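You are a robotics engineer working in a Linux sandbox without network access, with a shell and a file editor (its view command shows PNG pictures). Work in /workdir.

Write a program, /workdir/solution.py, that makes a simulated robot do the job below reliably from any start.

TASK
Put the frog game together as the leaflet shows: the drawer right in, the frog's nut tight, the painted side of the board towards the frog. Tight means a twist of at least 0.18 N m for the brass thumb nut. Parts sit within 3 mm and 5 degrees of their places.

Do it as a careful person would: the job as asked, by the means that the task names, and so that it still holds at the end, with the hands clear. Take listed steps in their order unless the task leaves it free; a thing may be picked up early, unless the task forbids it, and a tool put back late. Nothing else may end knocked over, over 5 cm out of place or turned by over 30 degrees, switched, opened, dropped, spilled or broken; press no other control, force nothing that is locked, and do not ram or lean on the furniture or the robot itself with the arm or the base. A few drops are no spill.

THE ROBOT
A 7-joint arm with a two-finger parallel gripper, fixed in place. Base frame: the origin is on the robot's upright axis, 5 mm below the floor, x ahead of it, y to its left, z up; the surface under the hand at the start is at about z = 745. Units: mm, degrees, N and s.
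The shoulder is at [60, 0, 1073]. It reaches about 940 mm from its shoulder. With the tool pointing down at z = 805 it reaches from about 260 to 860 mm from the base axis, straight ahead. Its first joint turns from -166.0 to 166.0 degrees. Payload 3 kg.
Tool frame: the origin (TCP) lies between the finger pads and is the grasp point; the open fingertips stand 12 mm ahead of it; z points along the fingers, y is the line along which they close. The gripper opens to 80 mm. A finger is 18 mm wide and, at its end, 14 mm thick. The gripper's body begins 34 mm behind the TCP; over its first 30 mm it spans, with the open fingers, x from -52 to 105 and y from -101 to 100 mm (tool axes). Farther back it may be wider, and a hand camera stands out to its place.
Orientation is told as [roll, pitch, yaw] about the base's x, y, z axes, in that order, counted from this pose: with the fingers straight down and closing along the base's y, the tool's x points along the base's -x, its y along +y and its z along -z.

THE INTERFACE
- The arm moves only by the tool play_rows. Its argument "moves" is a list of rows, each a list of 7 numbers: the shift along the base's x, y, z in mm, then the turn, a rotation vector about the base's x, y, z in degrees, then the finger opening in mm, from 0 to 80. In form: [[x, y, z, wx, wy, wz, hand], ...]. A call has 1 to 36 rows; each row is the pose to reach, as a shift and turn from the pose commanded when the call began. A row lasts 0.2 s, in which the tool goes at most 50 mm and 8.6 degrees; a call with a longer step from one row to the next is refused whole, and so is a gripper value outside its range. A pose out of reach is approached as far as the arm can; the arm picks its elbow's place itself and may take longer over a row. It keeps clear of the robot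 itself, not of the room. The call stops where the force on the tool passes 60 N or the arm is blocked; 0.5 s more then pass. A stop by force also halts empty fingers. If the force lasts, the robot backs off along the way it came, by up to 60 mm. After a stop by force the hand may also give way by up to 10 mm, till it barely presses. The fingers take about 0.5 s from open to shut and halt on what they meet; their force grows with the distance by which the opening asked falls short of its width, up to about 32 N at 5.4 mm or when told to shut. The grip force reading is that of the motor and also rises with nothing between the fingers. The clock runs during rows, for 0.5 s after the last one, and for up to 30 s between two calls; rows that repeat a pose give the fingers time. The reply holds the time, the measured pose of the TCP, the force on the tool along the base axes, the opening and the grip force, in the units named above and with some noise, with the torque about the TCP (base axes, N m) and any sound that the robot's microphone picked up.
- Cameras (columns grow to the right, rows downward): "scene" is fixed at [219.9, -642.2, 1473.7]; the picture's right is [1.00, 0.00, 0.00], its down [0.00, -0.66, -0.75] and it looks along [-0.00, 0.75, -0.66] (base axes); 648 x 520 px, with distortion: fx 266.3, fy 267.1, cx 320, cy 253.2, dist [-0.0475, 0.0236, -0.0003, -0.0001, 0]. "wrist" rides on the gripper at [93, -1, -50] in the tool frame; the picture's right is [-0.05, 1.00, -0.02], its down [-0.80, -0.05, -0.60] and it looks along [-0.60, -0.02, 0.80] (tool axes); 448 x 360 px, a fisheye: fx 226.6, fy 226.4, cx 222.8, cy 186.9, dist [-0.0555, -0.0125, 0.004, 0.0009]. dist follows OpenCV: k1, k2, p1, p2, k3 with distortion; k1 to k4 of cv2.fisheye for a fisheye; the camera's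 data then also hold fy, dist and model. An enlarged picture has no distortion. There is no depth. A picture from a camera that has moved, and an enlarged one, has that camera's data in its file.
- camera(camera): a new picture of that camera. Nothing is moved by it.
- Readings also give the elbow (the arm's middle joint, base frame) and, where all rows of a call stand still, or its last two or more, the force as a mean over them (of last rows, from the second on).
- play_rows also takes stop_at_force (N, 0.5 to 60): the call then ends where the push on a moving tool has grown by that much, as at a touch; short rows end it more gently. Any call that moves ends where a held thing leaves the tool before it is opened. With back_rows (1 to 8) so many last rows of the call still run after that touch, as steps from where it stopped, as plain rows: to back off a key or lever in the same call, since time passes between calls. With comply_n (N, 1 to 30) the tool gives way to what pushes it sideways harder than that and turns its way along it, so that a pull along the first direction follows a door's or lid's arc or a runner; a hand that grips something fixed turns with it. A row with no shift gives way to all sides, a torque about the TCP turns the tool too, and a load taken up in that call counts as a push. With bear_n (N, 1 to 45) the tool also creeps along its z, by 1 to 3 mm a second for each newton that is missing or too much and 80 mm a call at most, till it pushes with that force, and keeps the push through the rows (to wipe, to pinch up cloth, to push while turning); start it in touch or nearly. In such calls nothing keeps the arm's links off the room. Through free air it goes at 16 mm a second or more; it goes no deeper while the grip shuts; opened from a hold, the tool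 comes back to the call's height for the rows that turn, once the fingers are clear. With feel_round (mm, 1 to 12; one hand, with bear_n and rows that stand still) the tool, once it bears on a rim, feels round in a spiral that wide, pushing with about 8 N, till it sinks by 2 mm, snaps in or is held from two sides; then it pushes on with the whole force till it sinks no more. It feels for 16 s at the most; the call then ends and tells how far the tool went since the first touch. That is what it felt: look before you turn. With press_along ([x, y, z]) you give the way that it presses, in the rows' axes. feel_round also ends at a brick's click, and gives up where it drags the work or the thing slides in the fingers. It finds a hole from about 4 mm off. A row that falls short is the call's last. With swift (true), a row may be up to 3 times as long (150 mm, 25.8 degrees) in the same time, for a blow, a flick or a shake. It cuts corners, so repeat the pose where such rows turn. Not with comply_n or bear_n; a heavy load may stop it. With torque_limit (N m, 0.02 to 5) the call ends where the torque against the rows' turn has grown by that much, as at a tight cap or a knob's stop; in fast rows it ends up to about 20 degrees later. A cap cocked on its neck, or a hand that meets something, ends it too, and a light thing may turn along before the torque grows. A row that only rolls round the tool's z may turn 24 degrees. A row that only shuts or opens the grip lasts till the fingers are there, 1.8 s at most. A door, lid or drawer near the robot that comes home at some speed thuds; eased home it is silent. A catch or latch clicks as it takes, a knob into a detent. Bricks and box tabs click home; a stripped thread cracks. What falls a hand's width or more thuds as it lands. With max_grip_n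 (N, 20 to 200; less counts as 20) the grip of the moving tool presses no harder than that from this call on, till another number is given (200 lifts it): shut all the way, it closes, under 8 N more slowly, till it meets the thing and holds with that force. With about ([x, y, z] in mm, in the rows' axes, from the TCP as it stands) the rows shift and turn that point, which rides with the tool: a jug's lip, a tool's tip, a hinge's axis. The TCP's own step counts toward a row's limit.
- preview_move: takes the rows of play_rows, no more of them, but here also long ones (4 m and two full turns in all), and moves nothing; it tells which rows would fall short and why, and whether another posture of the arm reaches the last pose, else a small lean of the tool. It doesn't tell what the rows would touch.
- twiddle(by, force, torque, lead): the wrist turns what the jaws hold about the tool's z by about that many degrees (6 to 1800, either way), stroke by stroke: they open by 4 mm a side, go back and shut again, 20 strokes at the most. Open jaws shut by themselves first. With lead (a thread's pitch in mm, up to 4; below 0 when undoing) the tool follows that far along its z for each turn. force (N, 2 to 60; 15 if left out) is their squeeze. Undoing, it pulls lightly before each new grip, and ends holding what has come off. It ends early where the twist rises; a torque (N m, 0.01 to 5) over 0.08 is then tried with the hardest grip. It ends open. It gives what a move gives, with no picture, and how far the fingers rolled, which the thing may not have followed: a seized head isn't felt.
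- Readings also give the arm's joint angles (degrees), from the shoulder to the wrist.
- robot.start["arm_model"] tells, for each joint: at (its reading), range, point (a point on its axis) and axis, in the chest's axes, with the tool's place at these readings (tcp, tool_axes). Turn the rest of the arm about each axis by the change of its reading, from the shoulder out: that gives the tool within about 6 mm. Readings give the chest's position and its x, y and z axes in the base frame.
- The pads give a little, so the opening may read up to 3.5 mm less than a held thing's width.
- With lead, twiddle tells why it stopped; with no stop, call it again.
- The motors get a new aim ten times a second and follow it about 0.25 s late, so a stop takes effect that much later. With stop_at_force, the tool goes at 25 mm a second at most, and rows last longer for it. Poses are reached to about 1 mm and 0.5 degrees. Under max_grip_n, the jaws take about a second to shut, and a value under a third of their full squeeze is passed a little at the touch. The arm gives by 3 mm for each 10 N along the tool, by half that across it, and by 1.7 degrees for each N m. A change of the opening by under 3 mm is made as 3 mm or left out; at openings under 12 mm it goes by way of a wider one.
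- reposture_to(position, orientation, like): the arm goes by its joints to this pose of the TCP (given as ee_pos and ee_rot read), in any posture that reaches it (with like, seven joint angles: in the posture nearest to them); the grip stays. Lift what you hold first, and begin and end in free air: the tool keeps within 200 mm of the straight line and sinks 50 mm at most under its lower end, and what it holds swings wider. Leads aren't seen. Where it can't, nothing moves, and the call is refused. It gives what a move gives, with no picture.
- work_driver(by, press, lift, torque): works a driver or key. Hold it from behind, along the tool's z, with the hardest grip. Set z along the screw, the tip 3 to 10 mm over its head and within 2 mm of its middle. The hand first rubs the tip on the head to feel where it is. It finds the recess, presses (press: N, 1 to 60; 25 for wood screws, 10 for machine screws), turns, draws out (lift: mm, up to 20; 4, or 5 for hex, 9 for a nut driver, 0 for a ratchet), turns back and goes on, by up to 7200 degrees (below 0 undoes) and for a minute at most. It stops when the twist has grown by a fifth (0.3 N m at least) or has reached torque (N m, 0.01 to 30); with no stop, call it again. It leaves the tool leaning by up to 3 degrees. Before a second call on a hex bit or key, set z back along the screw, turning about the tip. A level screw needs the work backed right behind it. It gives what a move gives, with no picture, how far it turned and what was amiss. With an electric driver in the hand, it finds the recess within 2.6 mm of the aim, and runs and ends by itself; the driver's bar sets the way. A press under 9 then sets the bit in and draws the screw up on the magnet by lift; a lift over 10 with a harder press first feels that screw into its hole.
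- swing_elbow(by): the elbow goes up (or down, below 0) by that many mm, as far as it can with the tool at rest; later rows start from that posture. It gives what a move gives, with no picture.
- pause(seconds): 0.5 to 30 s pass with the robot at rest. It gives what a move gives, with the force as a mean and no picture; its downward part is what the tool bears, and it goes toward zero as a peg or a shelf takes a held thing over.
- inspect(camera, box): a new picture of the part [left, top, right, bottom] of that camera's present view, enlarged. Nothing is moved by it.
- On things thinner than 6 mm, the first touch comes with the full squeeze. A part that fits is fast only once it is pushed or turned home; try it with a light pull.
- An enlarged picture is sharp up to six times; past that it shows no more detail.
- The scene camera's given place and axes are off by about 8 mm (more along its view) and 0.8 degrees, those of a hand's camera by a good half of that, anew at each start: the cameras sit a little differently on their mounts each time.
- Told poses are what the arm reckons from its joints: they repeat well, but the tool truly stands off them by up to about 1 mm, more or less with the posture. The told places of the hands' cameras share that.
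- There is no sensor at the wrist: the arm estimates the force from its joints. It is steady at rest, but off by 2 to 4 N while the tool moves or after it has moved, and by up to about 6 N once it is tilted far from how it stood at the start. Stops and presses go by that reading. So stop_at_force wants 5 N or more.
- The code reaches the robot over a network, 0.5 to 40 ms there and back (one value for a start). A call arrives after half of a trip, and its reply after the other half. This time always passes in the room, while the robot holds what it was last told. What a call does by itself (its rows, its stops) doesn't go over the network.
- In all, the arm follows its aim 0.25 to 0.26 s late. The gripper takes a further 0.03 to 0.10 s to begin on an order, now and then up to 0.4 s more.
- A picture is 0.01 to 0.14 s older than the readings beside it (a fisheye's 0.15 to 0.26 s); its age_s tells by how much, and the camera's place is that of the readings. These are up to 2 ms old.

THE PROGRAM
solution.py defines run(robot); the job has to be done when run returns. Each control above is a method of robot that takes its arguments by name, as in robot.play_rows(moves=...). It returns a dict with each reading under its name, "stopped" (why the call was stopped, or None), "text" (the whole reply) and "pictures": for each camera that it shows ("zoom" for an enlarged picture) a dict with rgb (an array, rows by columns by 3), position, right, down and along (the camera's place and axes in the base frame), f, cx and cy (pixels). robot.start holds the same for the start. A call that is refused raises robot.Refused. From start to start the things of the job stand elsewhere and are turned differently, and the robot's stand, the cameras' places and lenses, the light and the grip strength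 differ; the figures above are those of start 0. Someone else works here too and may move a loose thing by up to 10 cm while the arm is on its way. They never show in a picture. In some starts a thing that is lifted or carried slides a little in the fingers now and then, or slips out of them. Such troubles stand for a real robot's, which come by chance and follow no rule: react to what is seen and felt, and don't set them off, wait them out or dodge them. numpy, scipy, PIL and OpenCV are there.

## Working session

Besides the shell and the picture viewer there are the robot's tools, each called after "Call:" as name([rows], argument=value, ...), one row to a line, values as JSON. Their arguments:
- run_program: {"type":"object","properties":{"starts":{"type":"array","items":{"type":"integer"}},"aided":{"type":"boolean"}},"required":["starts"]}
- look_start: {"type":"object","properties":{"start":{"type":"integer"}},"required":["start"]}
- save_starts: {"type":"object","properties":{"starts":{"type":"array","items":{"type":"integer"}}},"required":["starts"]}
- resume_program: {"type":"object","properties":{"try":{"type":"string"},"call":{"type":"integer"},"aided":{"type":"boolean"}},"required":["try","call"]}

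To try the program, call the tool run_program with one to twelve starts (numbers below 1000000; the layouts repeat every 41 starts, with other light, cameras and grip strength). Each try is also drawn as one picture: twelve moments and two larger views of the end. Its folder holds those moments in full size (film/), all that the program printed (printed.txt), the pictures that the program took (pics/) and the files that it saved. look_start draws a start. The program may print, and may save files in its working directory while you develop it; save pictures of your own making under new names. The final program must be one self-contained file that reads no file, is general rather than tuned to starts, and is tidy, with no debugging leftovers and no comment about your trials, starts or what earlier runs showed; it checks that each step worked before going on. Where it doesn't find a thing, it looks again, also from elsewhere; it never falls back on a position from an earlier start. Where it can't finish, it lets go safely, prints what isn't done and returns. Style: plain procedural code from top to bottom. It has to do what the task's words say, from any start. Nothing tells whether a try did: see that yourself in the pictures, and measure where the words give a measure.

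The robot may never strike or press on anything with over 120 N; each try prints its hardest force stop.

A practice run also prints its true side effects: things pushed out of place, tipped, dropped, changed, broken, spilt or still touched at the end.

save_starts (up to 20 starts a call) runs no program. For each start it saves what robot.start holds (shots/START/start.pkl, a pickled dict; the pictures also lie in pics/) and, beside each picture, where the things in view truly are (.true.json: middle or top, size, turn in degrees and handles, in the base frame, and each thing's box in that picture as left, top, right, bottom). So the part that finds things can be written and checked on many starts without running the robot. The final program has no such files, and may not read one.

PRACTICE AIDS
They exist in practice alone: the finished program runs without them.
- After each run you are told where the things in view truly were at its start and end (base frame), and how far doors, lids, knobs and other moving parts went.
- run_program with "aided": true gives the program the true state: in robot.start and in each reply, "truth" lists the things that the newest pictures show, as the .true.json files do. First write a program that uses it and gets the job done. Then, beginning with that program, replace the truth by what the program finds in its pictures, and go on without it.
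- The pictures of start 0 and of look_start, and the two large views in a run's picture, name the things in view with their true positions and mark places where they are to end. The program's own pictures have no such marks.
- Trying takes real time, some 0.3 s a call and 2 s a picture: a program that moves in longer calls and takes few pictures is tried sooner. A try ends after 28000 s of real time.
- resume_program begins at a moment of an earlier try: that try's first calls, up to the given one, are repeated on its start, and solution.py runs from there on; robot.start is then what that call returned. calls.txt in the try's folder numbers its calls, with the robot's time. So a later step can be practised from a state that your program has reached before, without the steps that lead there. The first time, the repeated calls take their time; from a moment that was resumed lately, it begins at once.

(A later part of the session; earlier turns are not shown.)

```bash
cd /workdir; cat src/25_clear.py src/30_pictures.py
```

```text
# ---------------------------------------------------------------- keeping clear

ROOMY = 20.0  # gaps are measured up to this width


@lru_cache
def body(what):
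    """For a thing's name, or the hand's finger gap: its shape, points along its edges and its bounds."""
    shape = shape_of(what) if isinstance(what, str) else hand_shape(what)
    skin = np.vstack([np.linspace(a, b, int(np.linalg.norm(b - a) / 6) + 2) for _, points, hull in shape
                      for face in hull.simplices for a, b in combinations(points[face], 2)])
    skin = skin[np.unique(skin.round(), axis=0, return_index=True)[1]]
    return shape, skin, (skin.max(0) + skin.min(0)) / 2, np.ptp(skin, axis=0) / 2 + ROOMY


def gap_between(a, pose_a, b, pose_b):
    """The gap between two bodies; below zero where they overlap."""
    pair = [(*body(what), pose @ np.diag([W["k"] if isinstance(what, str) else 1] * 3 + [1]))
            for what, pose in ((a, pose_a), (b, pose_b))]
    (*_, middle_a, half_a, pose_a), (*_, middle_b, half_b, pose_b) = pair
    gap = ROOMY
    if np.linalg.norm(place(pose_a, middle_a) - place(pose_b, middle_b)) < np.linalg.norm([half_a, half_b], axis=1).sum():
        for (shape, _, middle, half, pose), (_, skin, _, _, other) in (pair, pair[::-1]):
            points = place(inverse(pose) @ other, skin)
            points = points[(np.abs(points - middle) < half).all(1)]
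            for _, _, hull in shape if len(points) else []:
                gap = min(gap, (points @ hull.equations[:, :3].T + hull.equations[:, 3]).max(1).min())
    return gap


def all_but(*names):
    return {name: pose for name, pose in W["at"].items() if name not in names}


def gaps_round(what, pose, things):
    """The gaps between a body and each of the things."""
    return np.array([ROOMY, *(gap_between(what, pose, name, at) for name, at in things.items())])


def lowest(pose):
    """The height of the lowest point of the hand at a pose, with what it holds."""
    points = [place(pose, body(80)[1])] + [points_of(name, pose @ held) for name, held in W["held"].items()]
    return np.vstack(points)[:, 2].min()


def over_table(pose, gap):
    return place(pose, body(round(gap))[1])[:, 2].min() > W["table"] + 0.5


def trouble(pose, gap, things):
    """How awkward a pose of the hand is: near the arm's limits or near things. Infinite if it won't do."""
    effort = max(strain(pose), strain(shift(z=150) @ pose) - 0.3 if tilt_of(pose) > 22 else 0)
    if effort > 1 or not over_table(pose, gap):
        return np.inf
    gaps = gaps_round(round(gap), pose, things)
    failures = sum(near(pose, other, 10, 9) for other in W["failed poses"])
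    return 6 * effort ** 2 + 30 * failures + np.sum(12 / gaps - 12 / ROOMY) if gaps.min() > 0.8 else np.inf


def aloft(pose):
    """The pose, raised till the hand and its load pass over all but the leaflet."""
    top = max([W["table"] + 128 * W["k"], *(points_of(name, at)[:, 2].max()
                                            for name, at in all_but("leaflet").items())])
    return shift(z=max(0, top + 25 - lowest(pose))) @ pose


def travel(goal):
    """Go up, over the things and down to a pose. Returns why the arm stopped early, or None."""
    height = max(aloft(shift(z=-500) @ pose)[2, 3] for pose in (W["hand"], goal))
    load = [(80, np.eye(4)), *W["held"].items()]
    for more, pull in product((0, 60, 120, 180), (0, 70, 140)):
        path = arc(W["hand"], goal, height + more, pull)
        if all(gaps_round(what, pose @ held, W["at"]).min() > 15 for pose in path[:-1] for what, held in load):
            break
    stopped = move(*path)
    if not stopped and not near(W["hand"], goal, 6, 3): log("SHORT", six(goal), off_by(W["hand"], goal), wrist_for(goal), W["joints"])  # DEV
    return stopped


# ---------------------------------------------------------------- pictures

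def project(pic, points, eye=None):
    eye = pic["eye"] if eye is None else eye
    d = (np.asarray(points, float) - eye[:3, 3]) @ eye[:3, :3]
    if pic.get("model") == "fisheye":
        r = np.hypot(d[..., 0], d[..., 1]) + 1e-9
        t = np.minimum(np.arctan2(r, d[..., 2]), 1.5)
        gain = t * np.polyval([*pic["dist"][3::-1], 1], t * t) / r
    else:
        gain = 1 / np.maximum(d[..., 2], 1.0)
    return np.stack([pic["cx"] + pic["f"] * d[..., 0] * gain,
                     pic["cy"] + pic.get("fy", pic["f"]) * d[..., 1] * gain], -1)


def sample(image, pixels):
    rows = np.clip(pixels, -9, 9999).astype(np.float32).reshape(-1, *pixels.shape[-2:])
    return cv2.remap(image, rows, None, cv2.INTER_LINEAR).reshape(pixels.shape[:-1] + image.shape[2:])


def seen_at(pic, colour, points):
    """How much the points look like the colour, and whether they are in clear view."""
    pixels = project(pic, points)
    return sample(pic["like"][colour], pixels), sample(pic["clear"], pixels) > 0.99


def fill(image, pixels, value):
    outline = cv2.convexHull((np.clip(pixels, -3e4, 3e4) * 16).astype(np.int32))
    cv2.fillConvexPoly(image, outline, value, shift=4)


def spread(points):
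    """The points and more between them, since the lens bends straight edges."""
    return np.linspace(points[:, None], points[None], 7).reshape(-1, 3)


def ramp(value, none, full):
    return np.clip((value - none) / (full - none), 0, 1)


def likenesses(image):
    """For each colour of the game, how much each pixel looks like it."""
    hue, rich, bright = cv2.split(cv2.cvtColor(cv2.GaussianBlur(image, (0, 0), 0.6) / 255, cv2.COLOR_RGB2HSV))

    def near(centre, width, least):
        return (ramp(np.abs(wrap(hue - centre)), width + 5, width - 3) * ramp(rich, least - 0.06, least + 0.06)
                * ramp(bright, 0.06, 0.14))

    warm = near(47, 26, 0.19)
    golden = ramp((hue - 37) / 12 + (rich - 0.53) / 0.2, -0.3, 0.6)
    return {"deck": near(162, 24, 0.2), "green": near(103, 24, 0.27), "blue": near(222, 18, 0.4),
            "pale blue": near(226, 20, 0.18), "red": near(6, 17, 0.36), "wood": warm * (1 - 0.5 * golden),
            "brass": warm * (0.7 + 0.3 * golden), "yellow": warm * (0.5 + 0.5 * golden),
            "white": ramp(rich, 0.32, 0.18) * ramp(bright, 0.25, 0.45), "hole": ramp(bright, 0.36, 0.16),
            "gaudy": ramp(rich, 0.15, 0.27) * ramp(bright, 0.06, 0.14), "light": np.log(bright + 0.03),
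            "any": 0 * hue}


def developed(pic):
    """Add the camera's pose, a colour-balanced image and the part that the hand leaves clear."""
    pic = dict(pic, hand=W["hand"], told=shift(*pic["position"]))
    pic["told"][:3, :3] = Rotation.from_matrix(np.array([pic["right"], pic["down"], pic["along"]]).T).as_matrix()
    pic["eye"] = nudged(pic["told"], W["mount"])
    image = pic["rgb"].astype(np.float32)
    cast = "wide cast" if pic.get("model") == "fisheye" else "zoom cast"
    if cast not in W:
        top, low = image.max(2), image.min(2)
        grey = image[(low > 0.65 * top) & (top > 50) & (top < 245)]
        W[cast] = np.median(grey / grey.mean(1, keepdims=True), 0)
    pic["image"] = image / W[cast]
    pic["like"] = likenesses(pic["image"])
    clear = np.ones(image.shape[:2], np.float32)
    for _, points, _ in hand_shape(round(W["gap"]))[:5]:
        fill(clear, project(pic, place(W["hand"], spread(points))), 0)
    if pic.get("model") == "fisheye":
        rows, columns = np.indices(clear.shape)
        clear[np.hypot(columns - pic["cx"], rows - pic["cy"]) > 0.94 * pic["f"]] = 0
    pic["clear"] = cv2.erode(clear, np.ones((5, 5)))
    return pic


def wide():
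    call("pause", seconds=0.5)
    W["wide"] = developed(call("camera", camera="wrist")["pictures"]["wrist"])
    return W["wide"]


def eye_in_hand():
    return nudged(inverse(W["wide"]["hand"]) @ W["wide"]["told"], W["mount"])


def enlarged(points):
    """An enlarged wrist picture that takes in the points, as far as they are in view."""
    size = np.array(W["wide"]["rgb"].shape[1::-1], float)
    pixels = project(W["wide"], points, W["hand"] @ eye_in_hand())
    low = np.clip(pixels.min(0), [30, 5], size - [70, 45])
    high = np.clip(pixels.max(0), low + 40, size - [30, 5])
    call("pause", seconds=0.5)
    return developed(call("inspect", camera="wrist", box=[*map(float, (*low, *high))])["pictures"]["zoom"])


def viewpoint(target, distance, yaw, slant):
    """The hand's pose from which the camera looks at the target, slant degrees off straight down."""
    eye = eye_in_hand()
    hand = turn(z=yaw) @ turn(y=np.degrees(np.arctan2(eye[0, 2], -eye[2, 2])) - slant)
    return shift(*(target - place(hand @ eye, [0, 0, distance]))) @ hand


def level_grid(centre, count, cell):
    """A level grid of points, count cells each way from the centre: columns along x, rows along y."""
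    steps = np.arange(-count, count + 1) * cell
    return centre + np.stack([*np.meshgrid(steps, steps), np.zeros((len(steps),) * 2)], -1)


def without(pic, things):
    """The picture with these things blanked out."""
    clear = np.ones_like(pic["clear"])
    for name, pose in things.items():
        for _, points, _ in shape_of(name)[:1 if name == "leaflet" else None]:
            fill(clear, project(pic, place(pose, spread(points) * W["k"])), 0)
    return dict(pic, clear=pic["clear"] * cv2.erode(clear, np.ones((3, 3))))


def without_load(pic):
    return without(pic, {name: pic["hand"] @ held for name, held in W["held"].items()})


# ---------------------------------------------------------------- fitting shapes to pictures

def first_hits(shape, eye, points):
    """The colour that each ray from the eye through a point meets first, and at what share of the way."""
    nearest, colours = np.full(len(points), np.inf), np.full(len(points), "any", object)
    for colour, _, hull in shape:
        rate = (points - eye) @ hull.equations[:, :3].T
        share = -(hull.equations @ [*eye, 1]) / np.where(rate == 0, 1e-12, rate)
        enter = np.where(rate < 0, share, 0).max(1)
        hit = (enter < np.where(rate >= 0, share, np.inf).min(1)) & (enter < nearest)
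        nearest[hit], colours[hit] = enter[hit], colour
    return colours, nearest


def outline_of(pic, name, pose):
    """Samples of the thing's visible outlines in its own frame: points, outward directions
    and the colours inside and outside."""
    shape, eye = shape_of(name), place(inverse(pose), pic["eye"][:3, 3]) / W["k"]
    spacing = np.ptp(points_of(name, np.eye(4)), axis=0).max() / 60 + 1
    points, outward, own = [], [], []
    for colour, vertices, hull in shape:
        facing = hull.equations @ [*eye, 1] > 0
        for face, corner in np.argwhere(facing[:, None] & ~facing[hull.neighbors] & (colour != "any")):
            a, b = vertices[np.delete(hull.simplices[face], corner)]
            n = int(np.linalg.norm(b - a) / spacing + {"hole": 1.0, "green": 0.0, "blue": 8.0}.get(colour, 0.6))
            if n:
                out = unit(np.cross(b - a, a - eye))
                points += list(a + (np.arange(n)[:, None] + 0.5) / n * (b - a))
                outward += [out * np.sign(out @ (a - vertices.mean(0)))] * n
                own += [colour] * n
    points, outward, own = np.reshape(points, (-1, 3)), np.reshape(outward, (-1, 3)), np.array(own, object)
    inside, inside_at = first_hits(shape, eye, points - 0.3 * outward)
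    outside, outside_at = first_hits(shape, eye, points + 0.9 * outward)
    seen = (inside == own) & (inside_at > 0.95) & (outside != own) & (outside_at > 0.97)
    return points[seen] * W["k"], outward[seen], own[seen], outside[seen]


def find_edges(pic, outline, pose, reach):
    """Seek the outline's edges within reach (mm). Returns the points whose edge was found,
    the edges' pixels and normals, and how many points were in view."""
    points, outward, own, outside = outline
    if reach < 2:  # the frog's body is known only roughly
        points, outward, own, outside = (column[own != "green"] for column in outline)
    at = project(pic, place(pose, points))
    if not len(points):
        return points, at, at, 0
    across = np.cross(outward, unit(points - place(inverse(pose), pic["eye"][:3, 3])))
    along = unit(project(pic, place(pose, points + 0.1 * across)) - at)
    normal = np.stack([-along[:, 1], along[:, 0]], 1)
    rate = 10 * np.sum(normal * (project(pic, place(pose, points + 0.1 * outward)) - at), 1)
    normal *= np.sign(rate)[:, None]
    span = np.clip(reach * np.median(np.abs(rate)), 1.5, 60) + 3
    steps = np.arange(-span, span, 0.5)
    pixels = at[:, None] + steps[:, None] * normal[:, None]
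    likeness = np.zeros(pixels.shape[:2])
    for colour in {*own, *outside}:
        likeness += sample(pic["like"][colour], pixels) * (1.0 * (own == colour) - (outside == colour))[:, None]
    drop = (ndimage.maximum_filter1d(likeness, 7, axis=1, origin=3)
            - ndimage.minimum_filter1d(likeness, 7, axis=1, origin=-3))
    slope = ndimage.gaussian_filter1d(sample(pic["image"], pixels), 1.6, axis=1, order=1, mode="nearest")
    slope = 2 * np.linalg.norm(slope - 0.5 * slope.mean(2, keepdims=True), axis=2)
    clear = ndimage.minimum_filter1d(sample(pic["clear"], pixels) > 0.99, 7, axis=1)
    crest = (slope == ndimage.maximum_filter1d(slope, 3, axis=1)) & clear & (np.abs(steps) < span - 2.9)
    score = crest * np.sqrt(slope) * ramp(drop, 0.15, 0.7) * (1 - 0.5 * (steps / span) ** 2)
    best, rows = np.clip(np.argmax(score, 1), 1, len(steps) - 2), np.arange(len(at))
    before, peak, after = (slope[rows, best + i] for i in (-1, 0, 1))
    offset = steps[best] + 0.25 * np.clip((after - before) / (2 * peak - before - after + 1e-9), -1, 1)
    found = score[rows, best] > 0.4
    return points[found], (at + offset[:, None] * normal)[found], normal[found], clear[:, len(steps) // 2].sum()


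def edge_misses(pic, edges, pose, eye=None, scale=1.0):
    """How many pixels each found edge lies off the outline."""
    points, pixels, normal, _ = edges
    return np.sum((project(pic, place(pose, points * scale), eye) - pixels) * normal, 1)


def solve(misses, values, slack, noise):
    """Robust least squares for values that should stay within about slack of zero."""
    for _ in range(6):
        miss = misses(values)
        rates = np.stack([(misses(values + 0.01 * e) - miss) / 0.01 for e in np.eye(len(values))], 1)
        weight = 0.3 / (noise ** 2 + miss ** 2)
        normal = rates.T @ (rates * weight[:, None]) + np.diag(1 / np.square(slack))
        values = values - np.linalg.solve(normal, rates.T @ (weight * miss) + values / np.square(slack))
    return values


def fit(pics, name, pose, slack, reaches, pivot=None):
    """Fit a thing's outline to pictures. slack: how far it may lie off along and about the pivot's axes,
    else the base's. Returns the pose and the share of the outline that the pictures bear out."""
    def varied(six):
        return nudged(pivot, six) @ inverse(pivot) @ pose

    def misses(six):
        return np.concatenate([edge_misses(p, e, varied(six)) for p, e in zip(pics, edges)])

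    values, pivot = np.zeros(6), shift(*pose[:3, 3]) if pivot is None else pivot
    sharpness = pics[0]["f"] / max(place(inverse(pics[0]["eye"]), pose[:3, 3])[2], 60)
    for reach in reaches:
        edges = [find_edges(p, outline_of(p, name, varied(values)), varied(values), reach) for p in pics]
        values = solve(misses, values, slack, max(0.6, 0.3 * reach * sharpness))
    borne_out = np.sum(np.abs(misses(values)) < max(1.2, 0.6 * sharpness))
    return varied(values), borne_out / max(sum(e[3] for e in edges), 25)


def match(pics, name, rest, centre, window, yaws):
    """Slide and turn a thing's coloured silhouette over pictures, round a centre. rest is its pose
    at x = y = yaw = 0. Returns the best score, 1 at most, and its pose."""
    points = points_of(name, rest)
    middle = (points.min(0) + points.max(0)) / 2
    rest, size = shift(*-middle[:2]) @ rest, np.linalg.norm(np.ptp(points, axis=0))
    cell = size / 110 + 0.5
    n, m = int(0.72 * size / cell) + 8, int(window / cell) + 1
    centre = np.array([centre[0], centre[1], middle[2]])
    shape = [(colour, vertices) for colour, vertices, _ in shape_of(name)
             if colour != "hole" or np.ptp(vertices[:, 0]) > 10]
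    colours = sorted({colour for colour, _ in shape} - {"any"})
    scores = np.zeros((len(yaws), 2 * m + 1, 2 * m + 1))
    for pic in pics:
        pixels = project(pic, level_grid(centre, n + m, cell))
        clear = sample(pic["clear"], pixels)
        like = [sample(pic["like"][colour], pixels) for colour in colours]
        around = np.max([v for v, colour in zip(like, colours) if colour not in ("white", "hole")], 0) * clear
        eye = pic["eye"][:3, 3] - centre
        blur = 2 * np.linalg.norm(eye) / pic["f"] / cell
        for i, yaw in enumerate(yaws):
            pose = turn(z=yaw) @ shift(z=-middle[2]) @ rest
            solids = [(colour, place(pose, vertices * W["k"])) for colour, vertices in shape]
            drawn = np.zeros((2 * n + 1, 2 * n + 1), np.uint8)
            for colour, v in sorted(solids, key=lambda s: s[1][:, 2].max()):
                flat = eye[:2] + (v[:, :2] - eye[:2]) * eye[2] / np.maximum(eye[2] - v[:, 2:], 1)
                fill(drawn, flat / cell + n, 99 if colour == "any" else colours.index(colour) + 1)
            masks = [np.float32(drawn == j + 1) for j in range(len(colours))]
            weights = np.array([mask.sum() + 1e-6 for mask in masks]) ** 0.5
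            for mask, v, weight in zip(masks, like, weights):
                scores[i] += cv2.matchTemplate((2 * v - 1) * clear, mask, cv2.TM_CCORR) / weight / weights.sum()
            band = np.float32(np.abs(cv2.distanceTransform(np.uint8(drawn == 0), cv2.DIST_L2, 3) - blur - 3) <= 2)
            scores[i] -= cv2.matchTemplate(around, band, cv2.TM_CCORR) / (band.sum() + 1)
    i, row, column = np.unravel_index(np.argmax(scores), scores.shape)
    x, y = centre[0] + (column - m) * cell, centre[1] + (row - m) * cell
    return scores.max() / len(pics), upright(x, y, 0, yaws[i]) @ rest, (x, y), yaws[i]


def search(pics, name, rests, centre, window):
    """The best match of a thing near a centre, in any of its ways to rest and turned any way."""
    rough = [(*match(pics, name, rest, centre, window, np.arange(0, 360, 10)), rest) for rest in rests]
    _, _, centre, yaw, rest = max(rough, key=lambda found: found[0])
    return match(pics, name, rest, centre, 12, yaw + np.arange(-8, 9, 2))[:2]
```

```bash
cd /workdir; cat src/40_survey.py
```

```text
# ---------------------------------------------------------------- finding the things

COLOURS = {"case": "deck", "board": "blue", "drawer": "wood", "frog": "green", "drilled": "wood",
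           "wheel": "red", "nut": "brass", "hoop": "brass"}
STANDS_AT = {"case": DECK, "board": 6, "wheel": 13}  # heights of the things' frames over the table
TUMBLED = {"frog": [(68, 0, 0), (-90, 0, 0), (-115, 32, 0), (100, 46, 0)], "nut": [(180, 0, 0), (90, 0, 0)],
           "hoop": [(90, 0, 0), (70, 0, 0), (110, 0, 0)]}  # the other ways in which they come to lie
ON_TABLE = ["board", "drawer", "frog", "drilled", "wheel", "nut"]  # the big things are sought first
FLAT = (10, 10, 0.03, 0.02, 0.02, 10)  # the slack of a thing that stands on something


def resting(name, tumble):
    return shift(z=W["table"] - points_of(name, tumble)[:, 2].min()) @ tumble


def rests_of(name):
    """A thing's ways to rest on the table, the usual one first, as poses at x = y = yaw = 0."""
    usual = shift(z=W["table"] + STANDS_AT.get(name, 0) * W["k"])
    return [usual] + [resting(name, turn(*tumble)) for tumble in TUMBLED.get(kind_of(name), [])]


def spot(pics, name, rests):
    """Seek a thing all over the table. Returns its pose, or None."""
    pics, cell = [without(pic, all_but(name)) for pic in pics], 4
    points = points_of(name, rests[0])
    grid = level_grid([*SHOULDER[:2], points[:, 2].mean()], 250, cell)
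    like, clear = np.moveaxis([seen_at(pic, COLOURS[kind_of(name)], grid) for pic in pics], 1, 0)
    votes = (like * clear).sum(0) / (clear.sum(0) + 1)
    blur = np.ptp(points[:, 0]) / 6 / cell
    votes = cv2.GaussianBlur(votes, (0, 0), blur) * (np.abs(np.linalg.norm(grid - grid[250, 250], axis=2) - 620) < 380)
    peaks = (votes == ndimage.maximum_filter(votes, int(5 * blur) + 3)) & (votes > 0.3 * votes.max())
    score, pose = {"case": -1, "board": -0.1, "drawer": 0.25}.get(name, 0.08), None
    for peak in grid[peaks][np.argsort(-votes[peaks])[:4]]:
        near = sorted(pics, key=lambda pic: np.linalg.norm(pic["eye"][:3, 3] - peak)
                      / (seen_at(pic, "any", level_grid(peak, 3, blur * cell))[1].mean() + 0.01))[:3]
        found = search(near, name, rests, peak, 15 + 2 * blur * cell)
        if found[0] > score:
            (score, pose), best = found, near
    W["score"] = score  # DEV
    return None if pose is None else fit(best, name, pose, FLAT, (8, 4, 2))[0]


def brighter(pics, light, dark, most):
    """How much brighter the first points look than the second."""
    total = 0
    for pic in pics:
        (a, clear_a), (b, clear_b) = seen_at(pic, "light", light), seen_at(pic, "light", dark)
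        total = total + np.clip(a - b, -most, most) * clear_a * clear_b
    return total


def find_leaflet(pics):
    """The middle of the leaflet's foot, from the edges of the bright sheet. The pose holds its size too."""
    pics = [without(dict(pic, eye=nudged(pic["told"], W["mount"])), all_but("leaflet")) for pic in pics]
    case = W["at"]["case"][:3, 3]
    frames = [upright(*case[:2], W["table"], bearing(case) - 90 + a) for a in np.arange(-45, 45.1, 1.5)]
    grid = corners(np.arange(-480, 481, 15), np.arange(40, 520, 4), [0]).reshape(65, -1, 3)
    scores = []
    for frame in frames:
        edge = brighter(pics, place(frame, grid + 5 * Y), place(frame, grid - 5 * Y), 0.25)
        printed = sum(np.prod(seen_at(pic, "gaudy", place(frame, grid + 70 * Y)), 0) for pic in pics)
        scores.append(cv2.blur(edge, (1, 27)) * ramp(cv2.blur(printed, (20, 27)), 0, 0.3))
    i, column, row = np.unravel_index(np.argmax(scores), np.shape(scores))
    frame, xs = frames[i] @ shift(*grid[column, row]), np.arange(130, 320, 2)
    sheet, sides = frame @ turn(x=55), corners(xs, np.arange(10, 240, 10), [0]).reshape(len(xs), -1, 3)
    left, right = (xs[np.argmax(ndimage.gaussian_filter1d(brighter(
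        pics, place(sheet, (sides - 6 * X) * [s, 1, 1]), place(sheet, (sides + 6 * X) * [s, 1, 1]), 0.25).sum(1), 2))]
        for s in SIDES)
    return frame @ shift((right - left) / 2) @ np.diag([(left + right) / 400 / W["k"]] * 3 + [1])


def find_table_top(pics):
    """A frame on the table's near edge, and in it the bounds of the part that surely is table."""
    pics, leaflet = [without(pic, W["at"]) for pic in pics], W["at"]["leaflet"]
    things = np.vstack([points_of(name, pose) for name, pose in all_but("leaflet").items()])
    frames = [upright(*W["at"]["case"][:2, 3], W["table"], yaw_of(leaflet) + a) for a in np.arange(-25, 25.1, 0.5)]
    frames = [frame @ shift(y=place(inverse(frame), things)[:, 1].min()) for frame in frames]
    grid = corners(np.arange(-450, 451, 10), np.arange(-200, 20, 2), [0]).reshape(91, -1, 3)
    scores = [sum(np.abs(cv2.blur(brighter([pic], place(frame, grid + 3 * Y), place(frame, grid - 3 * Y), 0.08), (1, 7)))
                  for pic in pics).sum(0) for frame in frames]
    i, row = np.unravel_index(np.argmax(scores), np.shape(scores))
    W["edge scores"] = np.array(scores)  # DEV
    frame = frames[i] @ shift(y=grid[0, row, 1])
    things = place(inverse(frame), [*things, leaflet[:3, 3]])[:, :2]
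    return frame, np.array([things[:, 0].min() - 10, 0]), things.max(0) + 10


def find_seam(pic, side):
    """The edges where a finger's white meets its black pad, in the hand's frame."""
    points = np.vstack([corners([-9.2], [49.2 * side], np.linspace(-7, 5, 12)),
                        corners(np.linspace(-7.7, 7.7, 12), [49.2 * side], [5.9])])
    shifts = corners([0], np.arange(-14, 14, 0.4), np.arange(-14, 14, 0.4))
    light, dark = (place(pic["hand"], points + shifts[:, None] + y * side * Y) for y in (0.8, -0.8))
    best = shifts[np.argmax(brighter([pic], light, dark, 1).sum(1))]
    outline = points, np.tile(-side * Y, (24, 1)), np.full(24, "light", object), np.full(24, "any", object)
    return find_edges(pic, outline, pic["hand"] @ shift(*best), 1)


def calibrate(seams, pics, reaches):
    """Fit the camera's mount, the case's pose and the game's size to the fingers' seams and views of the case."""
    def eye(values, i):
        return nudged(pics[i]["told"], values[:6] + values[11 + 6 * i:17 + 6 * i])

    def misses(values):
        pose, scale = start @ upright(*values[6:10]), (1 + values[10] / 250) / W["k"]
        return np.concatenate([edge_misses(p, e, p["hand"], nudged(p["told"], values[:6])) / 3 for p, e in seams]
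                              + [edge_misses(pics[i], e, pose, eye(values, i), scale) for i, e in enumerate(edges)])

    start = upright(*W["at"]["case"][:3, 3], yaw_of(W["at"]["case"]))
    values = np.r_[W["mount"], np.zeros(4), 250 * (W["k"] - 1), np.zeros(6 * len(pics))]
    slack = [4] * 3 + [0.4] * 3 + [20] * 5 + ([0.3] * 3 + [0.04] * 3) * len(pics)
    for reach in reaches:
        views, case = [dict(pic, eye=eye(values, i)) for i, pic in enumerate(pics)], W["at"]["case"]
        edges = [find_edges(pic, outline_of(pic, "case", case), case, reach) for pic in views]
        values = solve(misses, values, slack, max(0.5, reach / 3))
        W["mount"], W["at"]["case"], W["k"] = values[:6], start @ upright(*values[6:10]), 1 + values[10] / 250
    W["table"] = W["at"]["case"][2, 3] - DECK * W["k"]
    return np.sum(np.abs(misses(values)) < 1.2) / (sum(e[3] for e in edges) + 48)


def paint_in_front(pics, board):
    """Above zero if the pictures show that the board's front (-y) is the painted side, below if it isn't."""
    vote = 0
    for pic, side in product(pics, SIDES):
        face = place(board, corners(np.linspace(-45, 45, 15), [4 * side], np.linspace(60, 105, 10)) * W["k"])
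        facing = side * unit(pic["eye"][:3, 3] - face.mean(0)) @ board[:3, 1]
        blue, clear = seen_at(pic, "blue", face)
        vote += side * max(0, facing - 0.15) * np.mean((blue - 0.85) * clear)
    return vote


def find_parts(pics, names):
    """Find things that stand on the table in their usual way."""
    at, k = W["at"], W["k"]
    for name in names:
        pose = spot(pics, name, rests_of(name)[:1])
        if pose is None:
            continue
        at[name] = pose
        W.setdefault("scores", {})[name] = round(W["score"], 2)  # DEV
        if name == "board":
            W["scores"]["paint"] = round(paint_in_front(pics, pose), 2)  # DEV
            at["board"] = pose @ turn(z=0 if paint_in_front(pics, pose) > 0 else 180)
            at["groove"] = fit(pics, "groove", pose @ shift(z=-6 * k), (8, 8, 0.1, 0.05, 0.05, 0.5), (12, 6, 3))[0]
        if name == "drilled":
            if abs(wrap(yaw_of(pose) - W.setdefault("rack yaw", yaw_of(pose)))) > 90:
                at["drilled"] = pose @ turn(z=180)
            for hoop, side in W["racked"].items():
                at[hoop] = fit(pics, "hoop", at["drilled"] @ shift(45 * k * side, 0, 6 * k), FLAT, (3, 2))[0]


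def look_from(target, distance, yaws, slant):
    """Take the camera to the handiest of these views of a target, or as near to it as there is room."""
    poses = [shift(*(-back * turn(z=bearing(target))[:3, 0])) @ aloft(viewpoint(target, distance, yaw, slant))
             for back in range(0, 200, 30) for yaw in yaws]
    return travel(min(poses, key=lambda pose: max(3, trouble(pose, 80, W["at"]))))


def overview():
    """Enlarged pictures of the whole table, from its near and from its far side, each time from other places."""
    pics, W["opening"] = [], 0 if W["held"] else 80
    aside, askew, distance = [(0, 0, 630), (9, 25, 660), (-9, -25, 600)][W["overviews"] % 3]
    W["overviews"] += 1
    for twist, side in ((0, -1), (0, 0), (0, 1), (180, 1), (180, 0), (180, -1)):
        away = W["middle"] + 32 * side + aside
        look_from(polar(away, distance, W["table"]), 500, [away + twist + askew, away + twist], 14)
        pics.append(without_load(enlarged(place(W["hand"] @ eye_in_hand(), ring(100 * Z, 68)))))
        dump(pics[-1], "ov")  # DEV
    return pics


def find_case(seams):
    """Look round for the case. Returns wide pictures of it and its neighbours, or None."""
    first = bearing(W["hand"][:3, 3])
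    for away in first + np.array([0, 40, -40, 80, -80]):
        look_from(polar(np.clip(away, -130, 130), 620, W["table"]), 500, [away], 14)
        case = spot([wide()], "case", rests_of("case"))
        if case is None:
            continue
        pics, table, W["at"]["case"] = [], W["table"], case
        for away in bearing(case[:3, 3]) + np.array([-24, 0, 24]):
            look_from(polar(away, 640, table), 500, [away], 14)
            pics.append(wide())
            dump(pics[-1], "sv")  # DEV
        W["at"]["case"] = search(pics, "case", rests_of("case"), case[:3, 3], 50)[1]
        if calibrate(seams, pics, (16, 12, 8, 4, 2)) > 0.6:
            return pics
        W.update(at={}, k=1.0, table=table)
    return None


def survey():
    """Calibrate the hand's camera on the case, and find the leaflet and the parts."""
    move(shift(z=max(0, 1130 - W["hand"][2, 3])) @ W["hand"])
    wide()
    enlarged(place(W["hand"] @ eye_in_hand(), ring(100 * Z, 68)))  # mostly grey, which gives the colour cast
    seams = []
    for side in SIDES:
        pic = enlarged(place(W["hand"], corners([-9], (28 * side, 70 * side), (-14, 22))))
        pic["clear"][:] = 1
        seams.append((pic, find_seam(pic, side)))
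        dump(pic, "seam")  # DEV
    pics = find_case(seams)
    if pics is None:
        return False
    case, close = W["at"]["case"], []
    W["middle"] = bearing(case[:3, 3])
    W["at"]["leaflet"] = find_leaflet(pics)
    for twist, slant, distance in ((0, 15, 340), (85, 35, 250), (0, 45, 230), (-75, 35, 250)):
        look_from(case[:3, 3], distance, [W["middle"] + twist], slant)
        close.append(enlarged(place(case, corners((-130, 130), (-85, 85), [0]) * W["k"])))
        dump(close[-1], "cal")  # DEV
    if calibrate(seams, close, (8, 4, 2, 1.2, 1)) < 0.55:
        return False
    views = overview()
    W["at"]["leaflet"] = find_leaflet(pics + views)
    find_parts(views, ON_TABLE)
    W["top"] = find_table_top(views)
    return True


def overhang(points):
    """How far points lie outside the known part of the table."""
    frame, low, high = W["top"]
    points = place(inverse(frame), points)[..., :2]
    return np.maximum(low - points, points - high).max(-1)


def around(name, pose, margin):
    return (points_of(name, pose)[:, None] + margin * corners(SIDES, SIDES, (-0.5, 0.5))).reshape(-1, 3)


def note(name, pose):
    """Keep a thing's new pose. What is in the case goes with it."""
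    if name == "case":
        for part in W["seated"]:
            W["at"][part] = pose @ inverse(W["at"]["case"]) @ W["at"][part]
    W["at"][name] = pose


def look(name):
    """Measure a thing anew from where the hand is. False if it isn't where it was."""
    pic = without_load(enlarged(around(name, W["at"][name], 15)))
    slack = np.add(FLAT, [0, 0, 0.3 * (name == "case"), 0, 0, 0])
    pose, quality = max((fit([pic], name, W["at"][name], slack, reaches)
                         for reaches in ((3, 1.5, 1), (14, 8, 4, 2, 1.2, 1))), key=lambda found: found[1])
    dump(pic, "look_" + name, (name, pose), old=W["at"][name], quality=quality)  # DEV
    if quality > 0.4:
        note(name, pose)
    return quality > 0.4


def see_how_it_lies(name, guess):
    """Look closely, from three sides, at where a part may have tumbled. True if it is made out there."""
    pics, middle = [], points_of(name, guess).mean(0)
    for twist in (-70, 30, 130):
        look_from(middle, 230, bearing(middle) + twist + np.array([0, 30, -30]), 25)
        pics.append(enlarged(around(name, guess, 25)))
    bare = [without(pic, all_but(name)) for pic in pics]
    fits = [fit(pics, name, start, (10, 10, 1, 3, 3, 10), (8, 4, 2, 2, 1.2))
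            for start in (guess, *(search(bare, name, [rest], middle, 30)[1] for rest in rests_of(name)))]
    pose, quality = max(fits, key=lambda found: found[1])
    for i, pic in enumerate(pics): dump(pic, f"lies{i}_{name}", (name, pose))  # DEV
    log("lies", name, np.array([q for _, q in fits]), six(pose), tilt_of(pose))  # DEV
    if quality > 0.35:
        W["at"][name] = pose
    return quality > 0.35


def find_again():
    """Look over the table for whatever isn't seated or held, since something has been moved or has fallen."""
    pics = overview()
    case = search(pics, "case", rests_of("case"), W["at"]["case"][:3, 3], 130)[1]
    case, quality = fit(pics, "case", case, FLAT, (8, 4, 2))
    log("again", six(inverse(W["at"]["case"]) @ case), quality)  # DEV
    if quality > 0.4:
        note("case", case)
    sought = [name for name in ON_TABLE if name not in (*W["seated"], *W["held"], *W["fallen"])]
    before = {name: W["at"].pop(name) for name in (*sought, *W["racked"], *["groove"] * ("board" in sought))
              if name in W["at"]}
    find_parts(pics, sought)
    W["at"].update({**before, **W["at"]})
    for name in W["fallen"]:
        pose = spot(pics, name, rests_of(name))
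        log("fallen", name, W["score"])  # DEV
        if pose is None or not see_how_it_lies(name, pose):
            see_how_it_lies(name, W["at"][name])
```

```bash
cd /workdir; cat src/50_handling.py src/60_room.py
```

```text
# ---------------------------------------------------------------- picking up and putting down

# In the case's frame: where each part belongs, and how far it may be turned there.
SEATS = {"drawer": (0, -13.5, -60, [0]), "frog": (0, 20, 0, [0]), "nut": (62, 20, 4, [0, 180]),
         "wheel": (0, -45, 28, [0, 180]), "first hoop": (-80, -45, -11, [0, 180]),
         "second hoop": (80, -45, -11, [0, 180]), "board": (0, 67.5, 0, [0])}
TUMBLED_GRIPS = {"frog": ((0, -13, 39), 39), "nut": ((0, 0, 9), 24), "hoop": ((0, 0, 34), 54)}  # where, how wide
STROKE = 60  # the hand can turn this far on the nut without meeting the frog


def seats_of(name):
    *point, yaws = SEATS[name]
    spins = range(-48, 49, 12) if name == "wheel" else [0]
    return [upright(*np.array(point) * W["k"], yaw) @ turn(x=spin) for yaw in yaws for spin in spins]


def drawer_in_by(depth):
    """The held drawer's pose in the case's frame, with its back that deep in the opening."""
    return shift(0, depth - 161.5 * W["k"], -57.5 * W["k"])


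def grips_of(name):
    """The ways to hold a part. Each has the hand's pose in the part's frame as it takes hold and once the
    pads have squared the part, the width gripped and a price."""
    def family(point, yaws, most_lean, width, price=0.0, roll=0.0, back=0.0):
        return [{"take": upright(*point, yaw) @ turn(x=roll) @ turn(y=lean) @ shift(z=back),
                 "hold": upright(*point, STROKE / 2 if name == "nut" else yaw) @ turn(y=lean) @ shift(z=back),
                 "width": width * k, "price": price + (lean / 12) ** 2 + abs(roll)}
                for yaw in yaws for lean in range(-most_lean, most_lean + 1, 12)]

    k = W["k"]
    if name == "drawer":
        return [g for s in SIDES for g in family((37.5 * k * s, -15, 41 * k - 14), (-90, 90), 24, 6)]
    if name == "frog":
        return [g for up in (3, 6) for g in family((0, -13 * k, 38 * k + up), (-90, 90), 72, 39, up - 3)]
    if name == "nut":
        return family((0, 0, 14 * k + 4), range(0, 360, 15), 0, 24)
    if name == "wheel":  # by the axle's ends, or by two paddles
        return family((0, 0, 0), (-90, 90), 48, 62, back=6) + family((0, 0, 11 * k), (0, 180), 36, 26, 60, back=5)
    if name == "board":
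        return [g for x, roll, yaw in product((-75, -60, -45, 45, 60, 75), range(-18, 19, 6), (0, 180))
                for g in family((x * k, 0, 120 * k - 12), [yaw], 36, 8,
                                (x / 45) ** 2 + 8 * ((x > 0) == (yaw == 0)), roll)]
    # A hoop is held across its legs or by its crown.
    return family((0, 0, 64.8 * k - 28), (-90, 90), 36, 54) + family((0, 0, 61 * k), (0, 180), 24, 6, 15, back=3)


def grip_from(name, hand, width, price):
    """The grip on a part as it lies from a pose of the hand, raised till the fingertips clear the table."""
    tips = place(hand, corners((-9.3, 9.3), (-width / 2 - 23, width / 2 + 23), [-12.2]))
    rise = max(0, W["table"] + 1 - tips[:, 2].min())
    take = inverse(W["at"][name]) @ shift(z=rise) @ hand
    return {"take": take, "hold": take, "width": width, "price": price + rise}


def leaning_grips(name):
    """Grips across a tumbled part by which it can be turned up."""
    (point, width), pose, grips = TUMBLED_GRIPS[kind_of(name)], W["at"][name], []
    point, slope = place(pose, np.array(point) * W["k"]), np.degrees(np.arcsin(pose[2, 0]))
    for side, lean, askew, back in product(SIDES, range(-24, 55, 6), np.arange(0, min(abs(slope), 16) + 1, 8), (0, 7)):
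        roll = side * (slope - np.sign(slope) * askew)
        hand = upright(*point, yaw_of(pose) - 90 * side) @ turn(x=roll) @ turn(y=lean) @ shift(z=back)
        grips.append(grip_from(name, hand, width * W["k"], (lean / 12) ** 2 + askew + back))
    return grips


def loose_grips(name):
    """Grips from straight above, turned any way, that only serve to get a tumbled part into the open."""
    (point, width), pose, k, grips = TUMBLED_GRIPS[kind_of(name)], W["at"][name], W["k"], []
    for angle, side in product(range(0, 181, 15), SIDES):
        middle, across = place(pose, np.array(point) * k), yaw_of(pose) + angle
        if kind_of(name) == "hoop":  # by its wire
            radial = pose @ shift(z=38 * k) @ turn(y=-angle)
            middle, across, width = place(radial, 24 * k * X), yaw_of(radial), 6
        hand = upright(*middle, across + 90 * side)
        grips.append(dict(grip_from(name, hand, width * k, 10 + abs(wrap(4 * angle)) / 20), loose=True))
    return grips


def grips_with_seats(name):
    """The part's grips, each with its best seat and the trouble of bringing the part there added to its price."""
    known, grips, things = {}, [], all_but(name)
    seats = [drawer_in_by(55)] if name == "drawer" else seats_of(name)
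    also = {"drawer": [shift(y=-65)], "nut": [turn(z=-STROKE)]}.get(name, [])
    for grip in grips_of(name):
        options = []
        for seat in seats:
            poses = [W["at"]["case"] @ seat @ change @ grip["hold"] for change in (np.eye(4), *also)]
            key = tuple(poses[0].round(2).flat)
            if key not in known:
                known[key] = sum(trouble(pose, grip["width"] + 9, things) for pose in poses)
            options.append(dict(grip, seat=seat, price=grip["price"] + known[key] + (tilt_of(poses[0]) / 24) ** 2))
        grips.append(min(options, key=lambda option: option["price"]))
    return grips


def easiest(grips, name, things):
    """The least troublesome grip on a part among the things, and its cost."""
    least, best = np.inf, None
    for grip in sorted(grips, key=lambda grip: grip["price"]):
        if grip["price"] < least:
            total = grip["price"] + trouble(things[name] @ grip["take"], min(80, grip["width"] + 16), things)
            if total < least:
                least, best = total, grip
    return best, least


def holding(grip):
    return W["gap"] > 2 and ("loose" in grip or -3.5 < W["gap"] - grip["width"] < 6)


def pick_up(name, grip):
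    """Take a part, looking at it on the way down, and lift it. False if it has moved or isn't in the fingers."""
    def over(height):
        return shift(z=height) @ W["at"][name] @ grip["take"]

    W["opening"], planned = 80, W["at"][name]
    if travel(aloft(over(55))) or not look(name):
        return False
    if off_by(planned, W["at"][name])[0] > 3 and easiest([grip], name, W["at"])[0] is None:
        return False
    if off_by(W["hand"], over(55))[0] > 15 and (feel(over(55)) or not look(name)):
        return False
    W["opening"] = grip["width"] + 16
    move(over(55), over(55))
    feel(over(0))
    W["failed poses"].append(over(0))  # till it holds
    if not near(W["hand"], over(0), 2.5, 3):
        log("blocked", name, six(inverse(over(0)) @ W["hand"]), W["joints"])  # DEV
        return False
    settle(over(0))
    fingers(0)
    miss = inverse(W["hand"]) @ over(0)
    log("grip", name, W["gap"], grip["width"], six(miss), "" if holding(grip) else "BAD")  # DEV
    if holding(grip):
        W["failed poses"].pop()
        W["taken from"] = W["at"].pop(name)
        W["seated"].discard(name)
        W["held"][name] = shift(miss[0, 3], 0, miss[2, 3]) @ turn(y=rotvec(miss)[1]) @ inverse(grip["hold"])
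        move(shift(z=30) @ W["hand"], step=5)
    return holding(grip)


def let_go():
    """Open the fingers a little and draw them up out of the way."""
    fingers(W["gap"] + 9)
    for name in list(W["held"]):
        W["at"][name] = W["hand"] @ W["held"].pop(name)
    move(shift(z=25) @ W["hand"], step=8)
    travel(aloft(W["hand"]))


def measure_load(name, grip):
    """See how the part sits in the fingers by now. False if it has gone or can't be made out."""
    if not holding(grip):
        return False
    hand, held, big = W["hand"], W["held"][name], name in ("drawer", "board")
    slack = np.array([0.3, 0.05, 0.1, 0.03, 1.5, 0.03] if big else [0.5, 0.3, 0.1, 0.15, 0.4, 2])
    pic = enlarged(around(name, hand @ held, 10))
    pic["like"]["blue"] = pic["like"]["pale blue"]  # the board is seen at a grazing angle
    pose, quality = fit([pic], name, hand @ held, slack, (3, 1.5, 1), hand)
    starts = [shift(z=-down) @ hand @ turn(y=tipped) @ held for down, tipped in product((0, 10, 20), (0, -12, 12))]
    slid = max((fit([pic], name, start, slack + [4, 0, 4, 0, 5, 0], (12, 8, 4, 2, 1.2, 1), hand) for start in starts),
               key=lambda found: found[1])
    if slid[1] > quality + (0.08 if name == "board" else 0.2):
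        log("SLID", quality, slid[1])  # DEV
        pose, quality = slid
    dump(pic, "held_" + name, (name, pose), old=hand @ held, quality=quality, pivot=hand)  # DEV
    known_better = name in ("drawer", "nut") and near(pose @ inverse(held), hand, 3.5, 2 if big else 6)
    if quality > 0.25 and not known_better:
        W["held"][name] = inverse(hand) @ pose
    return quality > 0.25


def put_down(name, pose):
    """Set the held part down at a pose and let go. False if it slipped out on the way."""
    hand = pose @ inverse(W["held"][name])
    if not travel(aloft(hand)) and not feel(shift(z=22) @ hand):
        feel(shift(z=-1.5) @ hand, force=7, step=2)
    if W["gap"] > 2:
        let_go()
    return name not in W["held"]


def plan_aside(name, grips, rest, later=(), keep_out=(), limit=np.inf):
    """One of the grips, and a free place on the table for a part to rest at, where one of the later grips
    costs less than the limit. Empty if there is none."""
    grips = [dict(grip, take=grip["hold"], price=easiest([grip], name, W["at"])[1], first=grip) for grip in grips]
    (frame, low, high), things, options = W["top"], all_but(name), []
    spots = place(frame, corners(np.arange(low[0], high[0], 30), np.arange(low[1], high[1], 30), [0]))
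    taken = KDTree(np.vstack([*(place(pose, body(other)[1][::3] * W["k"]) for other, pose in things.items()),
                              *keep_out])[:, :2])
    size = np.linalg.norm(points_of(name, rest)[:, :2], axis=1).max()
    room = np.minimum(taken.query(spots[:, :2])[0], np.minimum(30 - overhang(spots), max(size + 70, 120)))
    order = np.argsort(np.linalg.norm(spots - W["at"][name][:3, 3], axis=1) - 8 * room)
    for (x, y, _), yaw in product(spots[order[:120]], range(0, 360, 30)):
        if len(options) > 15 or all(grip["price"] == np.inf for grip in grips):
            break
        pose = upright(x, y, 0, yaw) @ rest
        skin = place(pose, body(name)[1][::7] * W["k"])
        if overhang(skin).max() < -15 and taken.query(skin[:, :2])[0].min() > 12 < gaps_round(name, pose, things).min():
            grip, there = easiest(grips, name, {**things, name: pose})
            onward = easiest(later, name, {**things, name: pose})[1] if grip and later else 0
            if grip and onward < limit:
                options.append((there + onward + len(options) / 5, grip["first"], pose))
    if options or later: log("aside", name, round(tilt_of(rest)), len(options), *[(round(o[0]), six(o[2])) for o in sorted(options, key=lambda o: o[0])[:1]])  # DEV
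    return min(options, key=lambda option: option[0], default=[0])[1:]


def set_aside(name, grip, pose):
    if not (pick_up(name, grip) and (name in W["fallen"] or measure_load(name, grip)) and put_down(name, pose)):
        return False
    return name not in W["fallen"] or see_how_it_lies(name, W["at"][name])


def upset(name):
    return kind_of(name) in TUMBLED and tilt_of(W["at"][name]) > 25


def plan_laying(name, keep_out=(), limit=np.inf):
    """How to lay a part down elsewhere. An upset one is turned up as far as the hand can, else taken into the open."""
    if not upset(name):
        return plan_aside(name, grips_of(name), rests_of(name)[0], grips_with_seats(name), keep_out, limit)
    pose, grips, later = W["at"][name], leaning_grips(name), []
    tilts = [0] if kind_of(name) == "hoop" else [0, 12, 24, 36, 90, 102, 108]  # let go, they rock to a rest
    for tilt in sorted({side * tilt for tilt in tilts for side in SIDES if tilt < tilt_of(pose) - 20}, key=abs):
        rest = shift(z=3 * (name == "nut")) @ resting(name, turn(x=tilt))
        fitting = [grip for grip in grips if over_table(rest @ grip["hold"], grip["width"] + 16)]
        plan = plan_aside(name, fitting, rest, keep_out=keep_out)
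        if plan:
            return plan
        later += [dict(grip, price=abs(tilt)) for grip in fitting]
    return plan_aside(name, grips + loose_grips(name), resting(name, turn(*rotvec(pose))), later, keep_out)


# ---------------------------------------------------------------- making room

def zones():
    """Rectangles in the case's frame that have to be free of things higher than a height: the case itself,
    the drawer's way in, the hand that brings it, and the hand over the seats."""
    k, past = W["k"], 1000 * ("drawer" in W["seated"])
    return [(125 * k, -80 * k, 80 * k, -9), (113 * k + 6, -243 * k - 22, 0, past - 9),
            (37.5 * k + 101, -161.5 * k - 150, -80 * k, past + 60), (80 * k + 104, -110, 20 * k + 105, 115 * k)]


def plan_room():
    """The cheapest way to slide the case to where the work can be done: its poses along the way (just the
    present one if it may stay) and the small parts that have to be moved first."""
    def gaps(names, zone, *more):
        half, front, back, height = zone
        points = np.vstack([*(place(at[name], body(name)[1] * k) for name in names), *more, [9e3, 0, 9e3]])
        points = points[points[:, 2] > W["table"] + height]
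        points = points[np.unique((points[:, :2] / 8).round(), axis=0, return_index=True)[1]]
        result = []
        for frame in frames:
            (px, py, _), (sx, sy, _) = (np.float32(np.moveaxis(v @ frame[:3, :3], -1, 0)) for v in (points, spots))
            result.append(np.maximum(np.abs(px - sx[..., None]) - np.float32(half),
                                     np.abs(py - sy[..., None] - np.float32(front + back) / 2)
                                     - np.float32(back - front) / 2).min(-1))
        return np.array(result)

    def everywhere(point):
        return np.array([spots + place(frame, point) for frame in frames])

    def pinch(gap, wanted, price):
        return price * ramp(gap, wanted, 0) ** 2 + 40 * np.maximum(0, -gap)

    def grasp(name, case_pose):
        grips = grips_of(name) + (loose_grips(name) if name in W["fallen"] else [])
        return easiest(grips, name, {**all_but("drawer", *W["seated"]), "case": case_pose})

    at, k, case = all_but("case", *W["seated"]), W["k"], W["at"]["case"]
    frames = [turn(z=yaw_of(case) + a) for a in range(-200, 201, 5)]
    spots, here = level_grid(case[:3, 3], 18, 10), (40, 18, 18)
    small = [name for name in ("wheel", "frog", "nut") if name in at]
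    fixed = [name for name in at if name not in (*small, "drawer")]
    outline, way_in, *hand_zones = zones()

    passing = gaps(set(at) - set(small), outline)
    inland = -np.max([overhang(everywhere(corner)) for corner in corners((-125, 125), (-80, 80), [0]) * k], 0)
    toll = pinch(passing, 22, 8) + pinch(inland, 15, 3)
    stay = pinch(passing, 60, 12) + pinch(inland - 5, 20, 15) + pinch(gaps(fixed, way_in), 20, 20)
    stay += sum(pinch(gaps(fixed, zone), 20, 12) for zone in hand_zones)
    swept, barring = ({name: gaps([name], zone) for name in small} for zone in (outline, way_in))
    for name in small:
        toll += 3 * (swept[name] < 14)
        stay += 22 * ramp(np.minimum(barring[name], swept[name] - 10), 15, 3) + 8 * ramp(swept[name], 60, 10)
    for name in (set(at) & set(SEATS)) - {"drawer"}:
        grip, ease = grasp(name, shift(z=-999))
        if grasp(name, case)[1] > ease + 50:  # the case has to make way for the hand
            hand = place(at[name] @ grip["take"], body(80)[1])
            stay += pinch(gaps([], outline, hand[hand[:, 2] < W["table"] + 130 * k]), 20, 20)
            toll += 300 * (gaps([name], outline) < min(14, gaps([name], outline)[here]))
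    way_out, board = (everywhere(point)[..., :2] - SHOULDER[:2] for point in ((0, -210 * k, 0), (0, 67.5 * k, 0)))
    stay += pinch(235 - np.abs(np.linalg.norm(way_out, axis=-1) - 545), 50, 15)
    stay += pinch(790 - np.linalg.norm(board, axis=-1), 50, 15)
    twist = np.reshape([yaw_of(frame) for frame in frames], (-1, 1, 1)) - heading(np.moveaxis(board, -1, 0))
    if "board" in at:  # it can't be put down for a new grip, so one grip has to do at both ends
        grips = grips_of("board")
        starts = [min(300, easiest([g for g in grips if side * g["hold"][1, 1] > 0], "board", all_but("case"))[1])
                  for side in (1, -1)]
        stay += np.min([start - min(starts) + pinch(150 - np.abs(wrap(twist + yaw - 45)), 20, 15)
                        for start, yaw in zip(starts, (0, 180))], 0)

    steps = corners(*[(-1, 0, 1)] * 3).astype(int)
    lengths = np.linalg.norm(steps, axis=1)
    cost = np.full(toll.shape, 1e6)
    cost[here] = 0
    for _ in range(70):
        cost = np.minimum(cost, ndimage.grey_erosion(cost, structure=-lengths.reshape(3, 3, 3)) + toll)
    total = 0.5 * cost + stay + 25 * (cost > 0)
    nodes = [np.unravel_index(np.argmin(total), total.shape)]
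    log("room", total.min(), stay[nodes[0]], stay[here])  # DEV
    while nodes[0] != here:
        before = np.clip(nodes[0] + steps, 0, np.array(cost.shape) - 1)
        nodes.insert(0, tuple(before[np.argmin(cost[tuple(before.T)] + lengths + 1e6 * (lengths == 0))]))
    path = [shift(*spots[row, column]) @ frames[i] for i, row, column in nodes]
    return path, [name for name in small
                  if barring[name][nodes[-1]] < 3 or grasp(name, path[-1])[1] > grasp(name, case)[1] + 50
                  or any(swept[name][node] < min(14, swept[name][here]) for node in nodes)]


def slide_case(path):
    """Slide the case along the path, as far as one grip goes, with the fingers in two holes of its deck."""
    def reach(grip):
        troubles = [trouble(pose @ grip, 65 * k, all_but("case", *W["seated"])) for pose in path] + [np.inf]
        return np.argmax(np.isinf(troubles))

    k, case, W["opening"] = W["k"], W["at"]["case"], 80
    grip = max((shift(-80 * k, -12.5 * k, 1) @ turn(y=13) @ turn(z=yaw) for yaw in (0, 180)), key=reach)
    path = path[:reach(grip)]
    log("slide", len(path), yaw_of(grip))  # DEV
    if len(path) < 2 or travel(aloft(case @ grip)) or not look("case") or off_by(case, W["at"]["case"])[0] > 6:
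        return False
    fingers(65 * k - 14.5)
    if feel(shift(z=25) @ W["at"]["case"] @ grip, W["at"]["case"] @ grip):
        return False
    fingers(0)
    log("in holes", W["gap"] / k)  # DEV
    if abs(W["gap"] - 39 * k) > 6:
        return False
    raised = [shift(z=5) @ pose @ grip for pose in path]  # flat on its feet, the case would dig in
    stopped = feel(*raised, path[-1] @ grip, force=35)
    log("slid", stopped, W["gap"] / k, W["force"], W["torque"])  # DEV
    note("case", upright(*(W["hand"] @ inverse(grip))[:2, 3], case[2, 3], yaw_of(W["hand"] @ inverse(grip))))
    let_go()
    fingers(80)
    return look("case") and not stopped


def make_room():
    """Clear the drawer's way into the case, and the hand's way to the parts."""
    for _ in range(8):
        path, in_the_way = plan_room()
        if in_the_way:
            outline, way_in = (corners(np.linspace(-half, half, 15), np.linspace(front, back, 15), [0])
                               for half, front, back, _ in zones()[:2])
            plan = plan_laying(in_the_way[0], [place(path[-1], way_in), *(place(pose, outline) for pose in path)])
            done = plan and set_aside(in_the_way[0], *plan)
        elif len(path) > 1:
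            done = slide_case(path)
        else:
            return True
        if not done:
            break
    return False
```

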